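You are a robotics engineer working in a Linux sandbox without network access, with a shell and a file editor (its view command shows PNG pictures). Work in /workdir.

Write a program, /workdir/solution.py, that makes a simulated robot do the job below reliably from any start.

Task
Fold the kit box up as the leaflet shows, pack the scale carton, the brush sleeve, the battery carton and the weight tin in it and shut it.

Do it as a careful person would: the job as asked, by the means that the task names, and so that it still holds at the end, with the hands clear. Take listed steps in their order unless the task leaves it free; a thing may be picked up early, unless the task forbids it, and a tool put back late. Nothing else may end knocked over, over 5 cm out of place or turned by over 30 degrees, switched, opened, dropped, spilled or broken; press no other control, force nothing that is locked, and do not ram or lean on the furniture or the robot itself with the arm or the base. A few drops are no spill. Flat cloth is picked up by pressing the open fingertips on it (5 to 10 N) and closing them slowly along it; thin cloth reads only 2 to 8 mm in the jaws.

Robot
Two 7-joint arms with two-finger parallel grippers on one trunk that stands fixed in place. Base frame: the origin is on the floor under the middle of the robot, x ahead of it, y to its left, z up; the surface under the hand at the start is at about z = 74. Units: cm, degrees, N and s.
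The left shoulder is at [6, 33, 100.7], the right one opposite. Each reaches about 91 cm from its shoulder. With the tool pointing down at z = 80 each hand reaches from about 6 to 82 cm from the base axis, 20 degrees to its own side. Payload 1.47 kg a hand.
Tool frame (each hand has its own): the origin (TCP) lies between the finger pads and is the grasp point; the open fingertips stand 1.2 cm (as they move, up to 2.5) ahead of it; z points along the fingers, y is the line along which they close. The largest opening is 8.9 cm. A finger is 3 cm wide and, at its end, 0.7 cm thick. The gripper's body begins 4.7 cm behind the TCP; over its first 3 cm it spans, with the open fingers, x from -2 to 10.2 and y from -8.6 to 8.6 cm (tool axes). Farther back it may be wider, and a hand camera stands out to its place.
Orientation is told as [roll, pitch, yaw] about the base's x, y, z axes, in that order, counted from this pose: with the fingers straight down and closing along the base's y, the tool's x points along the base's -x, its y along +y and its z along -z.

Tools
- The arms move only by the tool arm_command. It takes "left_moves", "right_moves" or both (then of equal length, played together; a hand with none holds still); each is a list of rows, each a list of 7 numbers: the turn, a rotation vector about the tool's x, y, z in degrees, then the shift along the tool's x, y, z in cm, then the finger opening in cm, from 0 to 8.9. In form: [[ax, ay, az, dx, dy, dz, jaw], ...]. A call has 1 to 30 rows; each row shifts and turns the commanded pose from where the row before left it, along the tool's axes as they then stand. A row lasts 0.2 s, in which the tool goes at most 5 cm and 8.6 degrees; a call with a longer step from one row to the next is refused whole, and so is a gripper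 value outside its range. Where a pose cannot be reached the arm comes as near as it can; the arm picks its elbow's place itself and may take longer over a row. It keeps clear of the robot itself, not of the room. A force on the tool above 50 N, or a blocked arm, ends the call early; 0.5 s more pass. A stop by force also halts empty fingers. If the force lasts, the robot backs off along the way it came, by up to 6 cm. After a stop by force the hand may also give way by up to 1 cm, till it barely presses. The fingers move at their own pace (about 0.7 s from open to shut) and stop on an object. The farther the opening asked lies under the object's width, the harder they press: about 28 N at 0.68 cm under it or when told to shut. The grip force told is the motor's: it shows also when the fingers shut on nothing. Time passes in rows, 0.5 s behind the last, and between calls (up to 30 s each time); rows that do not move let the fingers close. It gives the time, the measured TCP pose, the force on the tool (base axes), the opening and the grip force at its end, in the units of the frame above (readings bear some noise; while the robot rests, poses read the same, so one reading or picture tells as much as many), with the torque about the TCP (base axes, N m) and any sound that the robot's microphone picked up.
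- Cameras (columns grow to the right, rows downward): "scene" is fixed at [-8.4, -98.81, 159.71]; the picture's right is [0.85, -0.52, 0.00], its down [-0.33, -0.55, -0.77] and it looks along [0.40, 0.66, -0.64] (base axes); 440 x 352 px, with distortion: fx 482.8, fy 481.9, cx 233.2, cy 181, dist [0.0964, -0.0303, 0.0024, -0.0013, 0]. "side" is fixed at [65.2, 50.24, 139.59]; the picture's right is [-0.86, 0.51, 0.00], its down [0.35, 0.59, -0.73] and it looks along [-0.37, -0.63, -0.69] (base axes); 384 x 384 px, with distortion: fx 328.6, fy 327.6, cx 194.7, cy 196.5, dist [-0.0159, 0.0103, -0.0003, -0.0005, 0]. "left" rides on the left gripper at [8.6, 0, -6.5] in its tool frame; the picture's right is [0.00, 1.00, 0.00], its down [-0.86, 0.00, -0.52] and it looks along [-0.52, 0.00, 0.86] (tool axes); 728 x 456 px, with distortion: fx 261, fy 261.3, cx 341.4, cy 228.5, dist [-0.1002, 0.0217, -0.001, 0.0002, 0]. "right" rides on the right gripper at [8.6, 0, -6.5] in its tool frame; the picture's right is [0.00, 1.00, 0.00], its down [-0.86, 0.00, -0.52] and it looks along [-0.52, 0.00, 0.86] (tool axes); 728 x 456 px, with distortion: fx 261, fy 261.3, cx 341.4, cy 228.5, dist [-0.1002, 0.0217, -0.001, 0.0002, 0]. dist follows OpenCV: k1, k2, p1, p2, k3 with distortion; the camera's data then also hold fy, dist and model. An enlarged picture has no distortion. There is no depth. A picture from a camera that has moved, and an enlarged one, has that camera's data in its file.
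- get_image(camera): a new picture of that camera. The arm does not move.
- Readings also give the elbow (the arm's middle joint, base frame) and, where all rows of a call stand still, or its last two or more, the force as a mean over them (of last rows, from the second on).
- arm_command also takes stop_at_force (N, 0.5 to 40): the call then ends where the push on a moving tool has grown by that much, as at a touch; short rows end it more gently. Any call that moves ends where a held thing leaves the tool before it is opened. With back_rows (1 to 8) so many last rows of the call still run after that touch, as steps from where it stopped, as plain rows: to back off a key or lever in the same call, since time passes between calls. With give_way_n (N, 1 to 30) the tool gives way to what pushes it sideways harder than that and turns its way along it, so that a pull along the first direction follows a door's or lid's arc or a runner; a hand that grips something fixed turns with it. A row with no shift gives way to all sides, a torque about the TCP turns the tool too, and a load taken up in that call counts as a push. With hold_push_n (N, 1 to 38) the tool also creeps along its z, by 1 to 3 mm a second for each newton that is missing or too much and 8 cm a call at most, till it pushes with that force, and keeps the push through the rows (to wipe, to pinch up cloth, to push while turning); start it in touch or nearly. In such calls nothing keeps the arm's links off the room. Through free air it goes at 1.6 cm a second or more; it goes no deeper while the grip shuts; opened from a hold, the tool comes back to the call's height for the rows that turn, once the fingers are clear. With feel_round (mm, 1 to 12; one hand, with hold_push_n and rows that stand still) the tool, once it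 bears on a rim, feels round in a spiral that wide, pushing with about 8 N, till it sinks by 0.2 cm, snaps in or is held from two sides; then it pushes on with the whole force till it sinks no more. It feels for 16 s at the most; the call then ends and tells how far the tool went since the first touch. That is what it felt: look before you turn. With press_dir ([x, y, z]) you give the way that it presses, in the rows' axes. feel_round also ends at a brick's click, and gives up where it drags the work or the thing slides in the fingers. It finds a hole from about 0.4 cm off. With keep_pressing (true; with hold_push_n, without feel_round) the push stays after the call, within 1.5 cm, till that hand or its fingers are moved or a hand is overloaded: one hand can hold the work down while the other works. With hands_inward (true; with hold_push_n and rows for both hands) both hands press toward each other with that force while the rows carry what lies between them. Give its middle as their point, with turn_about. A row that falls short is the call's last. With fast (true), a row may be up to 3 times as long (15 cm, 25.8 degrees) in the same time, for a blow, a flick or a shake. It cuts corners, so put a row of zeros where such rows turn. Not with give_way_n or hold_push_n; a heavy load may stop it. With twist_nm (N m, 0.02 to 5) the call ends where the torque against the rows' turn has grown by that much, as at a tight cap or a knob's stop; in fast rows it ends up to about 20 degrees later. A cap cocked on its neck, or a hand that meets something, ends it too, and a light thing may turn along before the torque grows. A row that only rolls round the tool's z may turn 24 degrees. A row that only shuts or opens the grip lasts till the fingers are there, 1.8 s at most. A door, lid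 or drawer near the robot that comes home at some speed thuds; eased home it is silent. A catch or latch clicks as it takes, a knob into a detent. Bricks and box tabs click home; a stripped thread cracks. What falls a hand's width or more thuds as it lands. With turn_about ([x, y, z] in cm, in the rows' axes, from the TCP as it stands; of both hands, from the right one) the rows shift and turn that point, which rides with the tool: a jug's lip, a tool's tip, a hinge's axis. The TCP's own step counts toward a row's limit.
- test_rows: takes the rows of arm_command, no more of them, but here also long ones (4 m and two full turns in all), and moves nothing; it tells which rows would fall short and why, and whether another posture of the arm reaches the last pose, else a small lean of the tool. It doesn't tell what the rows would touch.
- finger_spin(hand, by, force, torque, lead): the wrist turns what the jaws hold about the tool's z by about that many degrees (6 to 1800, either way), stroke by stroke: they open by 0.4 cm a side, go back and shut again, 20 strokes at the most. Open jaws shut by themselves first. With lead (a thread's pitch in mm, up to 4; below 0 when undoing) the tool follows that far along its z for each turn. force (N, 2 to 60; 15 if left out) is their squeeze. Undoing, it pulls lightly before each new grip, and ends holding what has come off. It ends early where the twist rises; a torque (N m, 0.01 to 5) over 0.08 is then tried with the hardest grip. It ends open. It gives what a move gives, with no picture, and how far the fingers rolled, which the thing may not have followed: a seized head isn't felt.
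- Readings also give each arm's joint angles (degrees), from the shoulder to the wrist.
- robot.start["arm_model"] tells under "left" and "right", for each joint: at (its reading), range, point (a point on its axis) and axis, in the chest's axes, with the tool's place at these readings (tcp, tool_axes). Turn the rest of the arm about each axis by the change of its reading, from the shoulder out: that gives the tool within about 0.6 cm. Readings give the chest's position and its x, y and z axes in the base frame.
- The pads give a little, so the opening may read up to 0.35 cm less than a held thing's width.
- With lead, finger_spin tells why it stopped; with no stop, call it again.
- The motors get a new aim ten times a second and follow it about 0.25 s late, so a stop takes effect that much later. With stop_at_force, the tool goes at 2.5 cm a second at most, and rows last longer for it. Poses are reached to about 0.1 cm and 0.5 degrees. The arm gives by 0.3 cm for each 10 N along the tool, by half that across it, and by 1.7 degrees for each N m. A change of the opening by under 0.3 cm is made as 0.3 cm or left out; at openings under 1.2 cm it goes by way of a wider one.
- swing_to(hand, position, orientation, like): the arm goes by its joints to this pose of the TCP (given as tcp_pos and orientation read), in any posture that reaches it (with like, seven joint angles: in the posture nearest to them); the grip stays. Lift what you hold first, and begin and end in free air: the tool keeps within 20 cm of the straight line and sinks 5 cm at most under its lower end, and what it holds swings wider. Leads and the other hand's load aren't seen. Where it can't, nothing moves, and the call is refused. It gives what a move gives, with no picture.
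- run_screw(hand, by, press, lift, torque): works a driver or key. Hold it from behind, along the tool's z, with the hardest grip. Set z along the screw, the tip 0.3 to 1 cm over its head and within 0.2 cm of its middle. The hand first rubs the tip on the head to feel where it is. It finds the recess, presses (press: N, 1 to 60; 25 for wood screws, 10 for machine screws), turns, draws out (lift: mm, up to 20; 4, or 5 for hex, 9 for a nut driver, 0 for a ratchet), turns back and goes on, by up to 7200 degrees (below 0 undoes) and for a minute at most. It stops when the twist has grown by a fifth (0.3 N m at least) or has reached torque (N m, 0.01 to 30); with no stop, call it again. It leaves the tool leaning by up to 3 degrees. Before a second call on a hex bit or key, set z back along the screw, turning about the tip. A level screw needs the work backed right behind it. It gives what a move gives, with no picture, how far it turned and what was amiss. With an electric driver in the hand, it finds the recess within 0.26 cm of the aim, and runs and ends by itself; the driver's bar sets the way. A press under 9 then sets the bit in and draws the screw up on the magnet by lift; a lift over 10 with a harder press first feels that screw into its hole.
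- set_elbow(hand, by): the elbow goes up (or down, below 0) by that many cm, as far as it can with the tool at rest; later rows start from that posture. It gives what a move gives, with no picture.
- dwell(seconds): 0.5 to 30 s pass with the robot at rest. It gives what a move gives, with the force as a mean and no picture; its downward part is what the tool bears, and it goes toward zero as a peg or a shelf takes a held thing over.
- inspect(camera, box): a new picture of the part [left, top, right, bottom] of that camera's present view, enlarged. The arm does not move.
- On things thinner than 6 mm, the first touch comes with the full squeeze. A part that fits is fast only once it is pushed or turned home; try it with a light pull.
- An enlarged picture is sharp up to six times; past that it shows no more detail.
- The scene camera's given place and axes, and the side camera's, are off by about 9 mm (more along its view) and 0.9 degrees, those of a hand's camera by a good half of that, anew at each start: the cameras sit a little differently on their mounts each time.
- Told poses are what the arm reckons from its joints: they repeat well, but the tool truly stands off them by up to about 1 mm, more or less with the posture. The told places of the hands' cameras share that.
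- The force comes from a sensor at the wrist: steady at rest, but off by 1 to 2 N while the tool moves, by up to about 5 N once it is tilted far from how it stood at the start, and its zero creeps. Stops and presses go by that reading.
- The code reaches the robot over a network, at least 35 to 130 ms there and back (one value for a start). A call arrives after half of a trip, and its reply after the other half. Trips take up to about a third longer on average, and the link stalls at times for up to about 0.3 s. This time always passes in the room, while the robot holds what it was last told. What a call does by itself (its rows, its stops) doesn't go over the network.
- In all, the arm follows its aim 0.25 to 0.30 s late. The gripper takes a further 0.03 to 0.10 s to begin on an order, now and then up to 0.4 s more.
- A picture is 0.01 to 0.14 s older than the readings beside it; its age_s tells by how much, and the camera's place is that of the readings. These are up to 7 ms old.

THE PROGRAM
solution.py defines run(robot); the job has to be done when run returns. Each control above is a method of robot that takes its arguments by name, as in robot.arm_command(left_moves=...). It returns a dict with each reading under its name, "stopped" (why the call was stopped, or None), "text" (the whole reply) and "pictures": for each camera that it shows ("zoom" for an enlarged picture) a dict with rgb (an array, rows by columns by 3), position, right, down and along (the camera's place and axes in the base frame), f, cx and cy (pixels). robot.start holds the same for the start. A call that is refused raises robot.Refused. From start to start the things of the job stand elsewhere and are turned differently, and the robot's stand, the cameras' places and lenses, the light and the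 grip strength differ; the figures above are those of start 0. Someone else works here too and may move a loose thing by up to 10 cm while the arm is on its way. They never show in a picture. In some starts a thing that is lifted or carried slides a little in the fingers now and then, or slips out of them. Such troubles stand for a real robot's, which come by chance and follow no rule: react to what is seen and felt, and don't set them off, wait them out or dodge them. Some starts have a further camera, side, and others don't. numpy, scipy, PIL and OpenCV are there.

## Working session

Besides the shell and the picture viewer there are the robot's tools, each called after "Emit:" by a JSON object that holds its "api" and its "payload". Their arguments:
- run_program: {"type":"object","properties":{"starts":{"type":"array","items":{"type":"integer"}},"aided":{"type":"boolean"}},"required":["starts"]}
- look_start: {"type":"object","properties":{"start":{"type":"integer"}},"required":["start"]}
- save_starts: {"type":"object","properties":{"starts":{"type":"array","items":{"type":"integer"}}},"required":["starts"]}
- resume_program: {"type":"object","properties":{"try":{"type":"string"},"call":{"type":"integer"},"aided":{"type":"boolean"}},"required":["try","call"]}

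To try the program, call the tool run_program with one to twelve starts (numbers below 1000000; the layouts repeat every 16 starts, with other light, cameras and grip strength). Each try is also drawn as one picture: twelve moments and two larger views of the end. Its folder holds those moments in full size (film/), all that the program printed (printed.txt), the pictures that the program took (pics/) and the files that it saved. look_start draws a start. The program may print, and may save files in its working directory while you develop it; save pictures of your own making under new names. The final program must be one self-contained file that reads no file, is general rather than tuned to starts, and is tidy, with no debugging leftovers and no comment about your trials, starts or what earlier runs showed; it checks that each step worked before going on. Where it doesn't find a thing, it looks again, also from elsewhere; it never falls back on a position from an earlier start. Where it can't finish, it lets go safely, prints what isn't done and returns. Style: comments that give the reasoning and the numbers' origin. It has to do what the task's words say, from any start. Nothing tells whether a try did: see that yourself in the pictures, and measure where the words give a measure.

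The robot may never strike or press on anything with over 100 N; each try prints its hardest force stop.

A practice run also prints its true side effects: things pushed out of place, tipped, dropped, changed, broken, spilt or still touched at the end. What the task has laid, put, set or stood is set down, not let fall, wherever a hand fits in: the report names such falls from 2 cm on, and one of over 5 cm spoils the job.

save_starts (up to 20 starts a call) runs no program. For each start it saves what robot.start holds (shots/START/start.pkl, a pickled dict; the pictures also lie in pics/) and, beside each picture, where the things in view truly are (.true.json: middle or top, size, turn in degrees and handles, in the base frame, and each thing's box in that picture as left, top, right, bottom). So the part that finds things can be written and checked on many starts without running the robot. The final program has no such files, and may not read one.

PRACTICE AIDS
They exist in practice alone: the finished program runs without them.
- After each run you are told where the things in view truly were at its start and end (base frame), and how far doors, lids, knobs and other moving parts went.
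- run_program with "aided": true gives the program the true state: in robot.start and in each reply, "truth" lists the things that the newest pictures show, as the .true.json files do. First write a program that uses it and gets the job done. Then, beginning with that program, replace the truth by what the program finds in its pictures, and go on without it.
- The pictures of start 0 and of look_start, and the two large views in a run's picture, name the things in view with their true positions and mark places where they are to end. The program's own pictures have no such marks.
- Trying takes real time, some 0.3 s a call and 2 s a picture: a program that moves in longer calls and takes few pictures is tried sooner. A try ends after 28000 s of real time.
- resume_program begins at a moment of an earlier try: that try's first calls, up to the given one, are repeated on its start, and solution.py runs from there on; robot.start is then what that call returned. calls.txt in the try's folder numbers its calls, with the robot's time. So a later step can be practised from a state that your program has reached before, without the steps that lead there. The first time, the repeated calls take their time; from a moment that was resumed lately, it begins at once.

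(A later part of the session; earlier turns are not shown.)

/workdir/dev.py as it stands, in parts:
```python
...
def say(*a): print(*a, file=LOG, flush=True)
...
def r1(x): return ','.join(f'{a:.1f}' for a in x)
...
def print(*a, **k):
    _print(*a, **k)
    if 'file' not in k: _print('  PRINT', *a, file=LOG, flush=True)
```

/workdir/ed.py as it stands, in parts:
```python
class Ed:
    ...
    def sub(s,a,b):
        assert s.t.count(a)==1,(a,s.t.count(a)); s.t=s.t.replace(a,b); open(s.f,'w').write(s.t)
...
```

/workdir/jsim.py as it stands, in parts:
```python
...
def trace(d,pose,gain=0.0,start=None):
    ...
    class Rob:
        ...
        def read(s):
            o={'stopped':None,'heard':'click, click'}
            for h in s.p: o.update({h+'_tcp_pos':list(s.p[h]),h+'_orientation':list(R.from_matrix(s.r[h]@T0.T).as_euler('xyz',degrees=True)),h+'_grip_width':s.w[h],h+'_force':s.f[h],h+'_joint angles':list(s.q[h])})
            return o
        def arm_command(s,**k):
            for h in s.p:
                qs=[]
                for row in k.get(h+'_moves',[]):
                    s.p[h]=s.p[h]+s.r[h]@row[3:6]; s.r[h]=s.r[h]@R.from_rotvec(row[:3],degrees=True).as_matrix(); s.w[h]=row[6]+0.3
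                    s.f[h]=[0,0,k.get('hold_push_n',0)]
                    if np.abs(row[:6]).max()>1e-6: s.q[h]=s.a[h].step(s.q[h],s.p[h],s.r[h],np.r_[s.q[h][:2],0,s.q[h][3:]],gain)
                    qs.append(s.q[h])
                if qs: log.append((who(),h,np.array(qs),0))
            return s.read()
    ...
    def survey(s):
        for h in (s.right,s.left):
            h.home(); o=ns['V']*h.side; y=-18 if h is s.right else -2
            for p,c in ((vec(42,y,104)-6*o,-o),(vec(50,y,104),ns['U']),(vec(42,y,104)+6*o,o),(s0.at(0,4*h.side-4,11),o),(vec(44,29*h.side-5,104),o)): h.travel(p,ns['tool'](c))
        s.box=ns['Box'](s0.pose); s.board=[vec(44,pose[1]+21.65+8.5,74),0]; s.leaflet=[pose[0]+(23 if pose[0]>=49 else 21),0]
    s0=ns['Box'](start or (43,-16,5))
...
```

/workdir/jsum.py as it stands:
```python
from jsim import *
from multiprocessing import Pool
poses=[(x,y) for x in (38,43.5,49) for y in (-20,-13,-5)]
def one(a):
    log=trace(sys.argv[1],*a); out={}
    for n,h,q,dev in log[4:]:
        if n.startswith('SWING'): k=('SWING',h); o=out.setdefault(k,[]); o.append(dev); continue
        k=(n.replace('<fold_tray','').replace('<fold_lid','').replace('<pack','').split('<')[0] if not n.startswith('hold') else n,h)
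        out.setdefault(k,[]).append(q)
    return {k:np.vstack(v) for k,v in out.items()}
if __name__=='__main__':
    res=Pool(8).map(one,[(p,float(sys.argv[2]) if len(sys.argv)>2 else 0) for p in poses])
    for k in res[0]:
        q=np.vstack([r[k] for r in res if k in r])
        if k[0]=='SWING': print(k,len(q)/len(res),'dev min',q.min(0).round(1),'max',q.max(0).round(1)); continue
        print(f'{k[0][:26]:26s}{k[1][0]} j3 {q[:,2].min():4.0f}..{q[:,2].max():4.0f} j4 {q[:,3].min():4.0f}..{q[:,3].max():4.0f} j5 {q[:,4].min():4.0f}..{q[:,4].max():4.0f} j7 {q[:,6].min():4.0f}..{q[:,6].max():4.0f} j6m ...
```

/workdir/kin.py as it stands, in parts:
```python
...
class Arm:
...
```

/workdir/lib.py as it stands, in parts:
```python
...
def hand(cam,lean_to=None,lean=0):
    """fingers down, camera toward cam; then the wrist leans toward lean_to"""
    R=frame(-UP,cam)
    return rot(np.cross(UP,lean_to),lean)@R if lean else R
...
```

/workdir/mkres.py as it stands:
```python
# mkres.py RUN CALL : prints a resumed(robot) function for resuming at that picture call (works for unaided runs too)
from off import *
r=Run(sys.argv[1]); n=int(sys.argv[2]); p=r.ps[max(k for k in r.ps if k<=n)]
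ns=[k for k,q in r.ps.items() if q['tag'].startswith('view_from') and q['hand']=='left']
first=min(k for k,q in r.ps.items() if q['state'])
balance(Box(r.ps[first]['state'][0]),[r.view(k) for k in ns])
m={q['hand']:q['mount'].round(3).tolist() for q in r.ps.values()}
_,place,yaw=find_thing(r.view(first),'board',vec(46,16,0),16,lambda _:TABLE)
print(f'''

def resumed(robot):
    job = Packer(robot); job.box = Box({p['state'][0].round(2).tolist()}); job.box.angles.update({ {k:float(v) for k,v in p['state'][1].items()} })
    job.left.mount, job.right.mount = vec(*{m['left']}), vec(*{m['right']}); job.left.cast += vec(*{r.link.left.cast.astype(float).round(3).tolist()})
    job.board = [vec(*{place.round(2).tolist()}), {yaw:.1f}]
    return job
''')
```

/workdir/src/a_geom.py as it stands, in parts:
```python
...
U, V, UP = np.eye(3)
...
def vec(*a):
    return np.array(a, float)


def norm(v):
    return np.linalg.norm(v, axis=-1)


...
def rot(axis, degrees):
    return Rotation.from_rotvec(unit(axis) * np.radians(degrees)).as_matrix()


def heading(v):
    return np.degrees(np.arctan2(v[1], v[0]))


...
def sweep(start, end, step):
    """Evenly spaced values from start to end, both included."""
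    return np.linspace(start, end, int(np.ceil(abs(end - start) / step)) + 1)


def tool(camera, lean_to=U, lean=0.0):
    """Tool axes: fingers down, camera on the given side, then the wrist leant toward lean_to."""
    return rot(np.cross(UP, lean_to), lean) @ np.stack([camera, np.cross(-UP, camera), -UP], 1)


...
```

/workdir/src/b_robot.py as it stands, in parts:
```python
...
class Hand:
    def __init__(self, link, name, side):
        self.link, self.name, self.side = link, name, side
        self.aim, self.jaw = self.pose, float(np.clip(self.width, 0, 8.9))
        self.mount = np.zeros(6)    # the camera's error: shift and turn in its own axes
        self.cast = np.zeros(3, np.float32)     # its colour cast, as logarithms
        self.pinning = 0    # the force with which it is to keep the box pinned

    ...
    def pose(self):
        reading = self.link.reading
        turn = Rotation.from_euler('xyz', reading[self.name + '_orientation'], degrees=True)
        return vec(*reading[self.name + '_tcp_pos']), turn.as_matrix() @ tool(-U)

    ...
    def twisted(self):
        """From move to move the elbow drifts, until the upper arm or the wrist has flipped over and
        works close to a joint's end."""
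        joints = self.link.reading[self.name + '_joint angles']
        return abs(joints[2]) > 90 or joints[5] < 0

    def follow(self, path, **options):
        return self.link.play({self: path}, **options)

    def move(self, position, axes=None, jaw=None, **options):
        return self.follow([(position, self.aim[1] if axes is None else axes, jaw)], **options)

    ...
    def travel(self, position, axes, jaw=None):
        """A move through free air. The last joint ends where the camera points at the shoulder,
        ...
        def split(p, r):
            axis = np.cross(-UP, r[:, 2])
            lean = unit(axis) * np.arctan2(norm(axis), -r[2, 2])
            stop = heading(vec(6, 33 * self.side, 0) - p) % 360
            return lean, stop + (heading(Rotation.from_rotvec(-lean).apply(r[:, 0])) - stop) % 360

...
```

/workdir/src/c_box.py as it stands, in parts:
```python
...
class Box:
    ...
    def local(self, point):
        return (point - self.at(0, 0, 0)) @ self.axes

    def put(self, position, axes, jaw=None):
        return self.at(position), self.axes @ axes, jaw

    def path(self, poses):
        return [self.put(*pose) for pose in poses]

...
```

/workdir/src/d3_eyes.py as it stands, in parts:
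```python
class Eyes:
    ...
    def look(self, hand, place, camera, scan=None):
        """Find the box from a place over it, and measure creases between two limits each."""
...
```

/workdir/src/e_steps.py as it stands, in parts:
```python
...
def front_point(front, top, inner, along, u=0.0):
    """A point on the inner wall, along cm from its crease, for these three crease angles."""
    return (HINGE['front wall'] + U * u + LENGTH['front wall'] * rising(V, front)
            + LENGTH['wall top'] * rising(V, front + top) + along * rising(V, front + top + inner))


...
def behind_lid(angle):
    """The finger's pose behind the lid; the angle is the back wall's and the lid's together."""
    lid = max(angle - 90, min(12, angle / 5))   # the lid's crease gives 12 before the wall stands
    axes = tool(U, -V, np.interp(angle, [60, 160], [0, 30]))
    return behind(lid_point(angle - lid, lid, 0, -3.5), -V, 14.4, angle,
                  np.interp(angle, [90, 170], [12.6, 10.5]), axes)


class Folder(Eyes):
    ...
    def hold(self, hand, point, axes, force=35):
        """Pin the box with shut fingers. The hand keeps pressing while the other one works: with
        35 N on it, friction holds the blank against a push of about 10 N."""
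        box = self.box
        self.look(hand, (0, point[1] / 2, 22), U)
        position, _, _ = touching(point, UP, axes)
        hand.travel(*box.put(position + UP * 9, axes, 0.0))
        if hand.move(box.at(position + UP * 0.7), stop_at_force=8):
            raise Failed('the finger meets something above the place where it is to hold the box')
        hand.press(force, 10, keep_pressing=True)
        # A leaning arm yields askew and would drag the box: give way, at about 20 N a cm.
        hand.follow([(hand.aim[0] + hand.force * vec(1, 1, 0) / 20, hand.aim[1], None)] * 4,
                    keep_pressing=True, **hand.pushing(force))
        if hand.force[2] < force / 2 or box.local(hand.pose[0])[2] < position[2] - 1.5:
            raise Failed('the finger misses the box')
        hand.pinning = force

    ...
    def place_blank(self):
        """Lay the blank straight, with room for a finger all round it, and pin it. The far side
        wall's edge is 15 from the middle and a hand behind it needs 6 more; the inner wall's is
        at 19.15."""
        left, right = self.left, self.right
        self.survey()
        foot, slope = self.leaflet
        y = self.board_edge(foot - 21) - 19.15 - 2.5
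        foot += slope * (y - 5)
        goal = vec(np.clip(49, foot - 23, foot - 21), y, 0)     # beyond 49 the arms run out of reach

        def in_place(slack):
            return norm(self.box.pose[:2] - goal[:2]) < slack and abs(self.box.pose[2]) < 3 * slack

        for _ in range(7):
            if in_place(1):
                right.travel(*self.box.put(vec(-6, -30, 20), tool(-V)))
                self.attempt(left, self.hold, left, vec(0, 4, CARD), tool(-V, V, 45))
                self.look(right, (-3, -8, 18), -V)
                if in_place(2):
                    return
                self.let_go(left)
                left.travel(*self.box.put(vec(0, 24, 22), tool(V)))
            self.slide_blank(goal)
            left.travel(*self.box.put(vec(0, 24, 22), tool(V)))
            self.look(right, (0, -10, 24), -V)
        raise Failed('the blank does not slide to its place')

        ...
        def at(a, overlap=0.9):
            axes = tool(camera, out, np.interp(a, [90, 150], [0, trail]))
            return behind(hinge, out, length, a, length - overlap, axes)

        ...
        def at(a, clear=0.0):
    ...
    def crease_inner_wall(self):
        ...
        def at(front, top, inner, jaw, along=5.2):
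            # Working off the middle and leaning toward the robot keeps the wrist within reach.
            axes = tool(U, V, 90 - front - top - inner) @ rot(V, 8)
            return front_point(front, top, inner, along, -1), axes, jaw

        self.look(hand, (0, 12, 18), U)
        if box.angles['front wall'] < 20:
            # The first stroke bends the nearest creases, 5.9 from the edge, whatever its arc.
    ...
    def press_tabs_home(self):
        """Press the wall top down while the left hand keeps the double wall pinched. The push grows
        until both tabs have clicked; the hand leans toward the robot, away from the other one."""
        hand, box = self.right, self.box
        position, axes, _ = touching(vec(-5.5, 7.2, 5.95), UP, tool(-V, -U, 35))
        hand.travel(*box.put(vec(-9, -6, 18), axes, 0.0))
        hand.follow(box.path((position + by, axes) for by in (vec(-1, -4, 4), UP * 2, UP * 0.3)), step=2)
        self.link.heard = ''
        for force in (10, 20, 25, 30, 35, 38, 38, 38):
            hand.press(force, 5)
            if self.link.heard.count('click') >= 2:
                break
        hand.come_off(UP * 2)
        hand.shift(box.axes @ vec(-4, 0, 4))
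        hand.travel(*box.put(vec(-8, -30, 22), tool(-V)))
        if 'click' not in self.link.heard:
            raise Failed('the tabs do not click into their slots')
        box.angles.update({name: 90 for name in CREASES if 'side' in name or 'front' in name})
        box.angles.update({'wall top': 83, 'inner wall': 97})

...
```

```bash
cd /workdir && python3 - <<'E'
from ed import Ed
b=Ed('b_robot.py')
b.sub('''        """From move to move the elbow drifts, until the upper arm or the wrist has flipped over and
        works close to a joint's end."""''','''        """From move to move the elbow drifts aside. Much beyond 60 degrees of twist the upper arm
        flips over, and so may the wrist; both then work close to a joint's end."""''')
b.sub("abs(joints[2]) > 90","abs(joints[2]) > 60")
s=Ed('e_steps.py')
s.sub("self.look(hand, (0, point[1] / 2, 22), U)","self.look(hand, (0, point[1] / 4, 22), U)")
s.sub('''        goal = vec(np.clip(49, foot - 23, foot - 21), y, 0)     # beyond 49 the arms run out of reach
''','''        # The farther right the blank lies, the nearer it has to be for the left arm to reach it;
        # but the table may end as little as 39 before the leaflet.
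        goal = vec(np.clip(np.interp(y, [-22, -16], [42, 49]), foot - 23, foot - 21), y, 0)
''')
s.sub('''            # Working off the middle and leaning toward the robot keeps the wrist within reach.
            axes = tool(U, V, 90 - front - top - inner) @ rot(V, 8)
            return front_point(front, top, inner, along, -1), axes, jaw

        self.look(hand, (0, 12, 18), U)
''','''            # Working off the middle and leaning toward the robot keeps the wrist within reach. If
            # the box is far off, the pads twist on the card to lean more, and keep off the near ear.
            more = far * np.interp(front + top + inner, [75, 135], [0, 1])
            axes = tool(U, V, 90 - front - top - inner) @ rot(V, 8 + 17 * more)
            return front_point(front, top, inner, along, far - 1), axes, jaw

        self.look(hand, (0, 12, 18), U)
        far = np.interp(norm(box.pose[:2] - hand.shoulder[:2]), [65, 68], [0, 1])
''')
s.sub("hand.travel(*box.put(vec(-9, -6, 18), axes, 0.0))","hand.travel(*box.put(vec(-6, -4, 16), axes, 0.0))")
b.sub("stop = heading(vec(6, 33 * self.side, 0) - p) % 360","stop = heading(self.shoulder - p) % 360")
b.sub("        self.aim, self.jaw = self.pose,","        self.shoulder = vec(6, 33 * side, 100.7)\n        self.aim, self.jaw = self.pose,")
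E
cat > jreach.py <<'E'
# wrist distance from the shoulder per step, for the layouts' goals
from jsim import *
import jsim,kin
G=[(41.5,-14.2),(43.8,-17.7),(50.3,-14.4),(44,-20.1),(38.5,-7.9),(39,-13.2),(49,-15.5),(44,-6.5),(45,-24),(46,-25)]
if __name__=='__main__':
  rec={}
  _step=Arm.step; cur=[]
  def step(s,q,p,r,*a,**k):
    cur.append(np.linalg.norm(p-24.7*r[:,2]-s.P[0]-CH)); return s.q0
  Arm.step=step
  for g in G:
    cur.clear(); import types
    log=[]; ns=None
    class L(list):
        pass
    out=trace(sys.argv[1],g); i=0
    # re-trace with per-call bookkeeping
    rec[g]=None
E
python3 - <<'E'
t=open('/workdir/jsim.py').read()
t=t.replace("qs.append(s.q[h])","qs.append(np.r_[s.q[h],np.linalg.norm(s.p[h]-24.7*s.r[h][:,2]-s.a[h].P[0]-CH)])")
t=t.replace("s.leaflet=[pose[0]+(23 if pose[0]>=49 else 21),0]","s.leaflet=[pose[0]+(21 if np.interp(pose[1],[-22,-16],[42,49])>=pose[0] else 23),0]")
open('/workdir/jsim.py','w').write(t)
open('/workdir/jreach.py','w').write('''from jsim import *
G=[(41.5,-14.2),(43.8,-17.7),(50.3,-14.4),(44,-20.1),(38.5,-7.9),(39,-13.2),(49,-15.5),(44,-6.5),(45,-24),(46,-25)]
res=[]
for g in G:
    o={}
    for n,h,q,dev in trace(sys.argv[1],g)[4:]:
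        if not n.startswith('SWING'): o.setdefault((n[:30],h[0]),[]).append(q)
    res.append({k:np.vstack(v) for k,v in o.items()})
print(G)
for k in res[0]:
    d=[r[k][:,7] for r in res]
    if max(x.max() for x in d)>68: print('far ',k,[round(x.max()) for x in d])
    if min(x.min() for x in d)<23: print('near',k,[round(x.min()) for x in d])
    if k[0].startswith('crease'): print('j6',k,[round(r[k][:,5].min()) for r in res])
''')
E
OMP_NUM_THREADS=1 python3 jreach.py src
python3 mkres.py 068_start204 423 > exp/j3.py; cat >> exp/j3.py <<'E'
def run(robot):
    job = resumed(robot); left, hand, box = job.left, job.right, job.box; left.jaw = 0.0; left.pinning = 20
    position, axes, _ = behind_lid(12)
    position = position - V * 1.5
    hand.travel(*box.put(position + UP * 9, axes, 0.0))
    hand.move(box.at(position), step=2)
    for a in sweep(12, 60, 3):
        try: hand.follow(box.path([behind_lid(a)]), step=1.5)
        except Failed as e: print(e); break
        say('   ', a, 'left', r1(box.local(left.pose[0])), r1(left.force @ box.axes))
E
./mk2.sh exp/j3.py
```

```text
[(41.5, -14.2), (43.8, -17.7), (50.3, -14.4), (44, -20.1), (38.5, -7.9), (39, -13.2), (49, -15.5), (44, -6.5), (45, -24), (46, -25)]
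far  ('look<hold', 'l') [62, 66, 67, 68, 55, 59, 67, 58, 71, 72]
far  ('hold<place_blank', 'l') [60, 64, 66, 66, 54, 58, 66, 57, 70, 71]
near ('stroke<lift', 'r') [21, 23, 30, 23, 22, 19, 28, 27, 23, 24]
near ('look<lift', 'r') [25, 26, 33, 26, 24, 23, 32, 30, 27, 28]
near ('push_over<fold_flat_panel', 'r') [21, 22, 29, 23, 21, 19, 28, 26, 23, 24]
near ('sweep_ear<fold_ear', 'r') [19, 20, 27, 20, 20, 17, 26, 25, 21, 22]
far  ('look<fold_ear', 'l') [60, 63, 66, 65, 56, 59, 66, 56, 68, 70]
far  ('sweep_ear<fold_ear', 'l') [62, 65, 69, 67, 56, 59, 69, 61, 70, 71]
far  ('crease_inner_wall<fold_tray', 'l') [64, 68, 69, 70, 57, 62, 69, 59, 71, 72]
j6 ('crease_inner_wall<fold_tray', 'l') [17, 20, 28, 21, 12, 13, 27, 19, 23, 24]
far  ('roll_front_wall<fold_tray', 'l') [60, 64, 67, 66, 53, 57, 66, 57, 69, 70]
near ('press_tabs_home<fold_tray', 'r') [23, 23, 30, 22, 26, 22, 28, 30, 21, 22]
far  ('draw_tray<fold_tray', 'l') [60, 64, 66, 65, 53, 57, 66, 57, 69, 70]
far  ('look<pack', 'l') [58, 62, 65, 65, 57, 56, 65, 55, 68, 69]
far  ('set_down<pack', 'l') [58, 63, 65, 64, 52, 56, 65, 55, 68, 69]
```

Emit:
{"api": "resume_program", "payload": {"try": "068_start204", "call": 433, "aided": true}}

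```text
start 204: the program ran to its end; ended at 876 s after 20 calls; force stops 0; side effects: kit front is still touched; kit roll is still touched; kit lid is still touched; picture: runs/071_start204/film.png
truly, at the start (base frame, cm): kit box middle [46.6, -11.2, 74.1], turned -169.0 degrees; scale carton middle [57.7, 24.3, 75.9], turned -90.0 degrees; kit box inside top [46.6, -11.3, 74.3], turned -169.0 degrees; brush sleeve middle [49.7, 24.3, 75.7], turned -90.0 degrees; battery carton middle [43.7, 25.2, 75.7], turned -90.0 degrees; weight tin middle [37.3, 23.2, 75.8], turned -90.0 degrees; kit box back wall middle [48.5, -21.3, 74.1], turned to -0.0 degrees (shut 90.0, open 0.0); kit box right side middle [34.5, -13.5, 74.1], turned to 0.0 degrees (shut 90.0, open 0.0); goods board middle [47.7, 24.3, 74.4], turned -90.0 degrees; kit box front wall middle [44.6, -1.0, 74.1], turned to -0.0 degrees (shut 90.0, open 0.0); kit box right back ear middle [36.4, -23.5, 74.1], turned to 0.0 degrees (shut 90.0, open 0.0); kit box left side middle [58.7, -8.8, 74.1], turned to 0.0 degrees (shut 90.0, open 0.0); kit box wall top middle [44.1, 1.9, 74.1], turned to -0.0 degrees (shut 90.0, open 0.0); kit box right front ear middle [32.6, -3.4, 74.1], turned to -0.0 degrees (shut 90.0, open 0.0); kit box left back ear middle [60.6, -18.9, 74.1], turned to 0.0 degrees (shut 90.0, open 0.0); kit box inner wall middle [43.5, 4.8, 74.1], turned to -0.0 degrees (shut 90.0, open 0.0)
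truly, at the end (base frame, cm): kit box middle [44.1, 4.6, 74.2], turned -178.0 degrees; scale carton middle [57.7, 24.3, 75.9], turned -90.0 degrees; kit box inside top [44.1, 4.5, 74.3], turned -178.0 degrees; brush sleeve middle [49.7, 24.3, 75.7], turned -90.0 degrees; battery carton middle [43.7, 25.2, 75.7], turned -90.0 degrees; weight tin middle [37.3, 23.2, 75.8], turned -90.0 degrees; kit box wall top middle [43.8, 11.9, 79.4], turned to 91.6 degrees (shut 90.0, open 0.0); kit box lid flap middle [44.8, -12.7, 92.0], turned to 70.3 degrees (shut 90.0, open 0.0); kit box front wall middle [43.7, 12.3, 76.8], turned to 90.5 degrees (shut 90.0, open 0.0); kit box inner wall middle [43.8, 11.5, 76.8], turned to 87.6 degrees (shut 90.0, open 0.0); kit box left front ear middle [50.5, 12.2, 76.8], turned to 90.0 degrees (shut 90.0, open 0.0); kit box lid middle [44.7, -10.4, 84.2], turned to 11.6 degrees (shut 90.0, open 0.0); kit box right lid wing middle [35.4, -9.2, 85.5], turned to 89.3 degrees (shut 90.0, open 0.0); kit box right front ear middle [37.0, 11.6, 76.8], turned to 90.0 degrees (shut 90.0, open 0.0); kit box left side middle [53.7, 5.0, 76.8], turned to 89.5 degrees (shut 90.0, open 0.0); goods board middle [47.7, 24.3, 74.4], turned -90.0 degrees
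truly, parts that move: kit box back wall turns from 90 (shut) to 0 (open) degrees: -0 at the start, -0.7 to 0.2 on the way, -0 at the end; kit box right side turns from 90 (shut) to 0 (open) degrees: 0 at the start, 0 to 144.7 on the way, 89.6 at the end; kit box front wall turns from 90 (shut) to 0 (open) degrees: -0 at the start, -0 to 90.7 on the way, 90.5 at the end; kit box right back ear turns from 90 (shut) to 0 (open) degrees: 0 at the start, -23.6 to 144.1 on the way, 85.2 at the end; kit box left side turns from 90 (shut) to 0 (open) degrees: 0 at the start, 0 to 141.1 on the way, 89.5 at the end; kit box wall top turns from 90 (shut) to 0 (open) degrees: -0 at the start, -0 to 93.4 on the way, 91.6 at the end; kit box right front ear turns from 90 (shut) to 0 (open) degrees: -0 at the start, -23.6 to 138.4 on the way, 90 at the end; kit box left back ear turns from 90 (shut) to 0 (open) degrees: 0 at the start, -13.4 to 144.2 on the way, 84.8 at the end
```

```bash
cd /workdir; cut -c1-190 runs/071_start204/log.txt | head -120; cat exp/j3.py
```

```text
1 t860   R(41.6 -26.0 86.8) F(-1 0 -0) w0.0 J[-21 -14 32 147 10 45 1] fw=90 wt=92 iw=87 flap=70 nwing=89 nfe=90 fside=90 ffe=90 box=44,4,3 scale=57.7,24.3,75.9,-90,0 brush=49.7,24.3,75.7,-90
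2 t861   R(41.6 -25.9 87.0) F(-0 0 -0) w0.0 J[-20 -14 32 147 10 46 1]
3 t862   R(41.6 -26.0 77.9) F(-0 -1 1) w0.0 J[-23 3 33 151 -4 27 12] lid=-2 flap=85
4 t863   R(41.5 -24.6 78.0) F(-0 -6 1) w0.0 J[-21 3 34 150 -4 27 14] flap=101 box=44,4.1,3
    12.0 left 3.2,8.4,7.9 -1.4,0.7,20.7
5 t864   R(41.5 -24.4 78.9) F(-2 -7 1) w0.0 J[-21 1 34 150 -2 29 13] flap=98
    15.0 left 3.2,8.4,7.9 -1.2,0.5,20.6
6 t865   R(41.4 -24.2 79.9) F(-2 -9 2) w0.0 J[-21 -1 35 150 0 31 12] flap=95
    18.0 left 3.2,8.5,7.9 -1.0,0.8,20.5
7 t866   R(41.5 -23.8 80.8) F(-2 -8 2) w0.0 J[-20 -2 35 149 2 33 11] iw=88 lid=-1 flap=92 box=44,4.3,3
    21.0 left 3.2,8.5,7.9 -0.5,0.6,20.3
8 t866   R(41.4 -23.5 81.8) F(-2 -9 3) w0.0 J[-20 -4 35 149 4 35 10] lid=1 flap=89
    24.0 left 3.2,8.5,7.9 -0.0,1.4,20.4
9 t867   R(41.4 -23.0 82.6) F(-2 -10 4) w0.0 J[-19 -6 35 148 5 37 10] lid=2 flap=86 box=44,4.5,3
    27.0 left 3.2,8.5,8.0 -0.2,1.4,20.4
10 t868   R(41.5 -22.5 83.6) F(-2 -10 4) w0.0 J[-18 -7 35 148 6 39 10] lid=4 flap=82 box=44.1,4.6,3
    30.0 left 3.2,8.6,8.0 -0.3,1.8,20.8
11 t869   R(41.4 -22.0 84.4) F(-3 -10 5) w0.0 J[-18 -8 35 147 7 41 10] lid=6 flap=80
    33.0 left 3.2,8.6,8.0 0.2,2.8,20.0
12 t870   R(41.4 -21.5 85.3) F(-2 -10 6) w0.0 J[-22 -10 40 146 9 42 9] lid=8 flap=79
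    36.0 left 3.2,8.6,8.0 0.2,2.7,19.9
13 t870   R(41.5 -20.8 86.1) F(-0 -8 5) w0.0 J[-21 -11 40 145 10 44 9] lid=9 flap=76
    39.0 left 3.2,8.6,8.0 0.3,2.8,20.2
14 t871   R(41.4 -20.2 86.9) F(-0 -7 5) w0.0 J[-20 -12 40 144 11 45 10] flap=74
    42.0 left 3.2,8.6,8.0 0.2,2.8,20.1
15 t872   R(41.4 -19.6 87.6) F(-2 -8 6) w0.0 J[-20 -12 40 143 11 47 10] lid=11 flap=71
    45.0 left 3.2,8.6,8.0 0.1,3.0,20.3
16 t873   R(41.4 -18.8 88.3) F(-1 -6 4) w0.0 J[-19 -13 41 142 11 48 11] lid=12 flap=72 box=44.1,4.6,2
    48.0 left 3.2,8.6,8.0 0.2,2.9,20.3
17 t873   R(41.4 -18.1 88.9) F(0 -3 3) w0.0 J[-19 -13 41 141 12 49 12]
    51.0 left 3.2,8.6,8.0 0.1,2.7,20.2
18 t874   R(41.3 -17.3 89.5) F(0 -2 2) w0.0 J[-18 -14 42 140 12 50 13] flap=71
    54.0 left 3.2,8.6,8.0 0.0,2.7,20.2
19 t875   R(41.2 -16.5 90.0) F(-0 -2 1) w0.0 J[-18 -14 42 139 12 52 14] flap=70
    57.0 left 3.2,8.6,8.0 0.2,2.8,20.3
20 t876   R(41.2 -15.7 90.5) F(-0 -1 0) w0.0 J[-18 -14 43 138 11 52 15]
    60.0 left 3.2,8.6,8.0 -0.2,2.8,20.8


def resumed(robot):
    job = Packer(robot); job.box = Box([43.99, 3.96, 2.15]); job.box.angles.update({'front wall': 90.0, 'wall top': 90.0, 'inner wall': 90.0, 'back wall': 0.0, 'lid': 0.0, 'flap': 69.0, 'near side': 90.0, 'near wing': 87.0, 'near front ear': 90.0, 'near back ear': 85.0, 'far side': 90.0, 'far wing': 88.0, 'far front ear': 90.0, 'far back ear': 86.0})
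    job.left.mount, job.right.mount = vec(*[0.311, -0.235, -0.503, -0.232, -0.307, 0.069]), vec(*[0.528, -0.462, -0.739, -0.475, -0.141, 0.456]); job.left.cast += vec(*[0.05, 0.0, -0.065])
    job.board = [vec(*[47.77, 24.12, 74.0]), 0.0]
    return job

def run(robot):
    job = resumed(robot); left, hand, box = job.left, job.right, job.box; left.jaw = 0.0; left.pinning = 20
    position, axes, _ = behind_lid(12)
    position = position - V * 1.5
    hand.travel(*box.put(position + UP * 9, axes, 0.0))
    hand.move(box.at(position), step=2)
    for a in sweep(12, 60, 3):
        try: hand.follow(box.path([behind_lid(a)]), step=1.5)
        except Failed as e: print(e); break
        say('   ', a, 'left', r1(box.local(left.pose[0])), r1(left.force @ box.axes))
```

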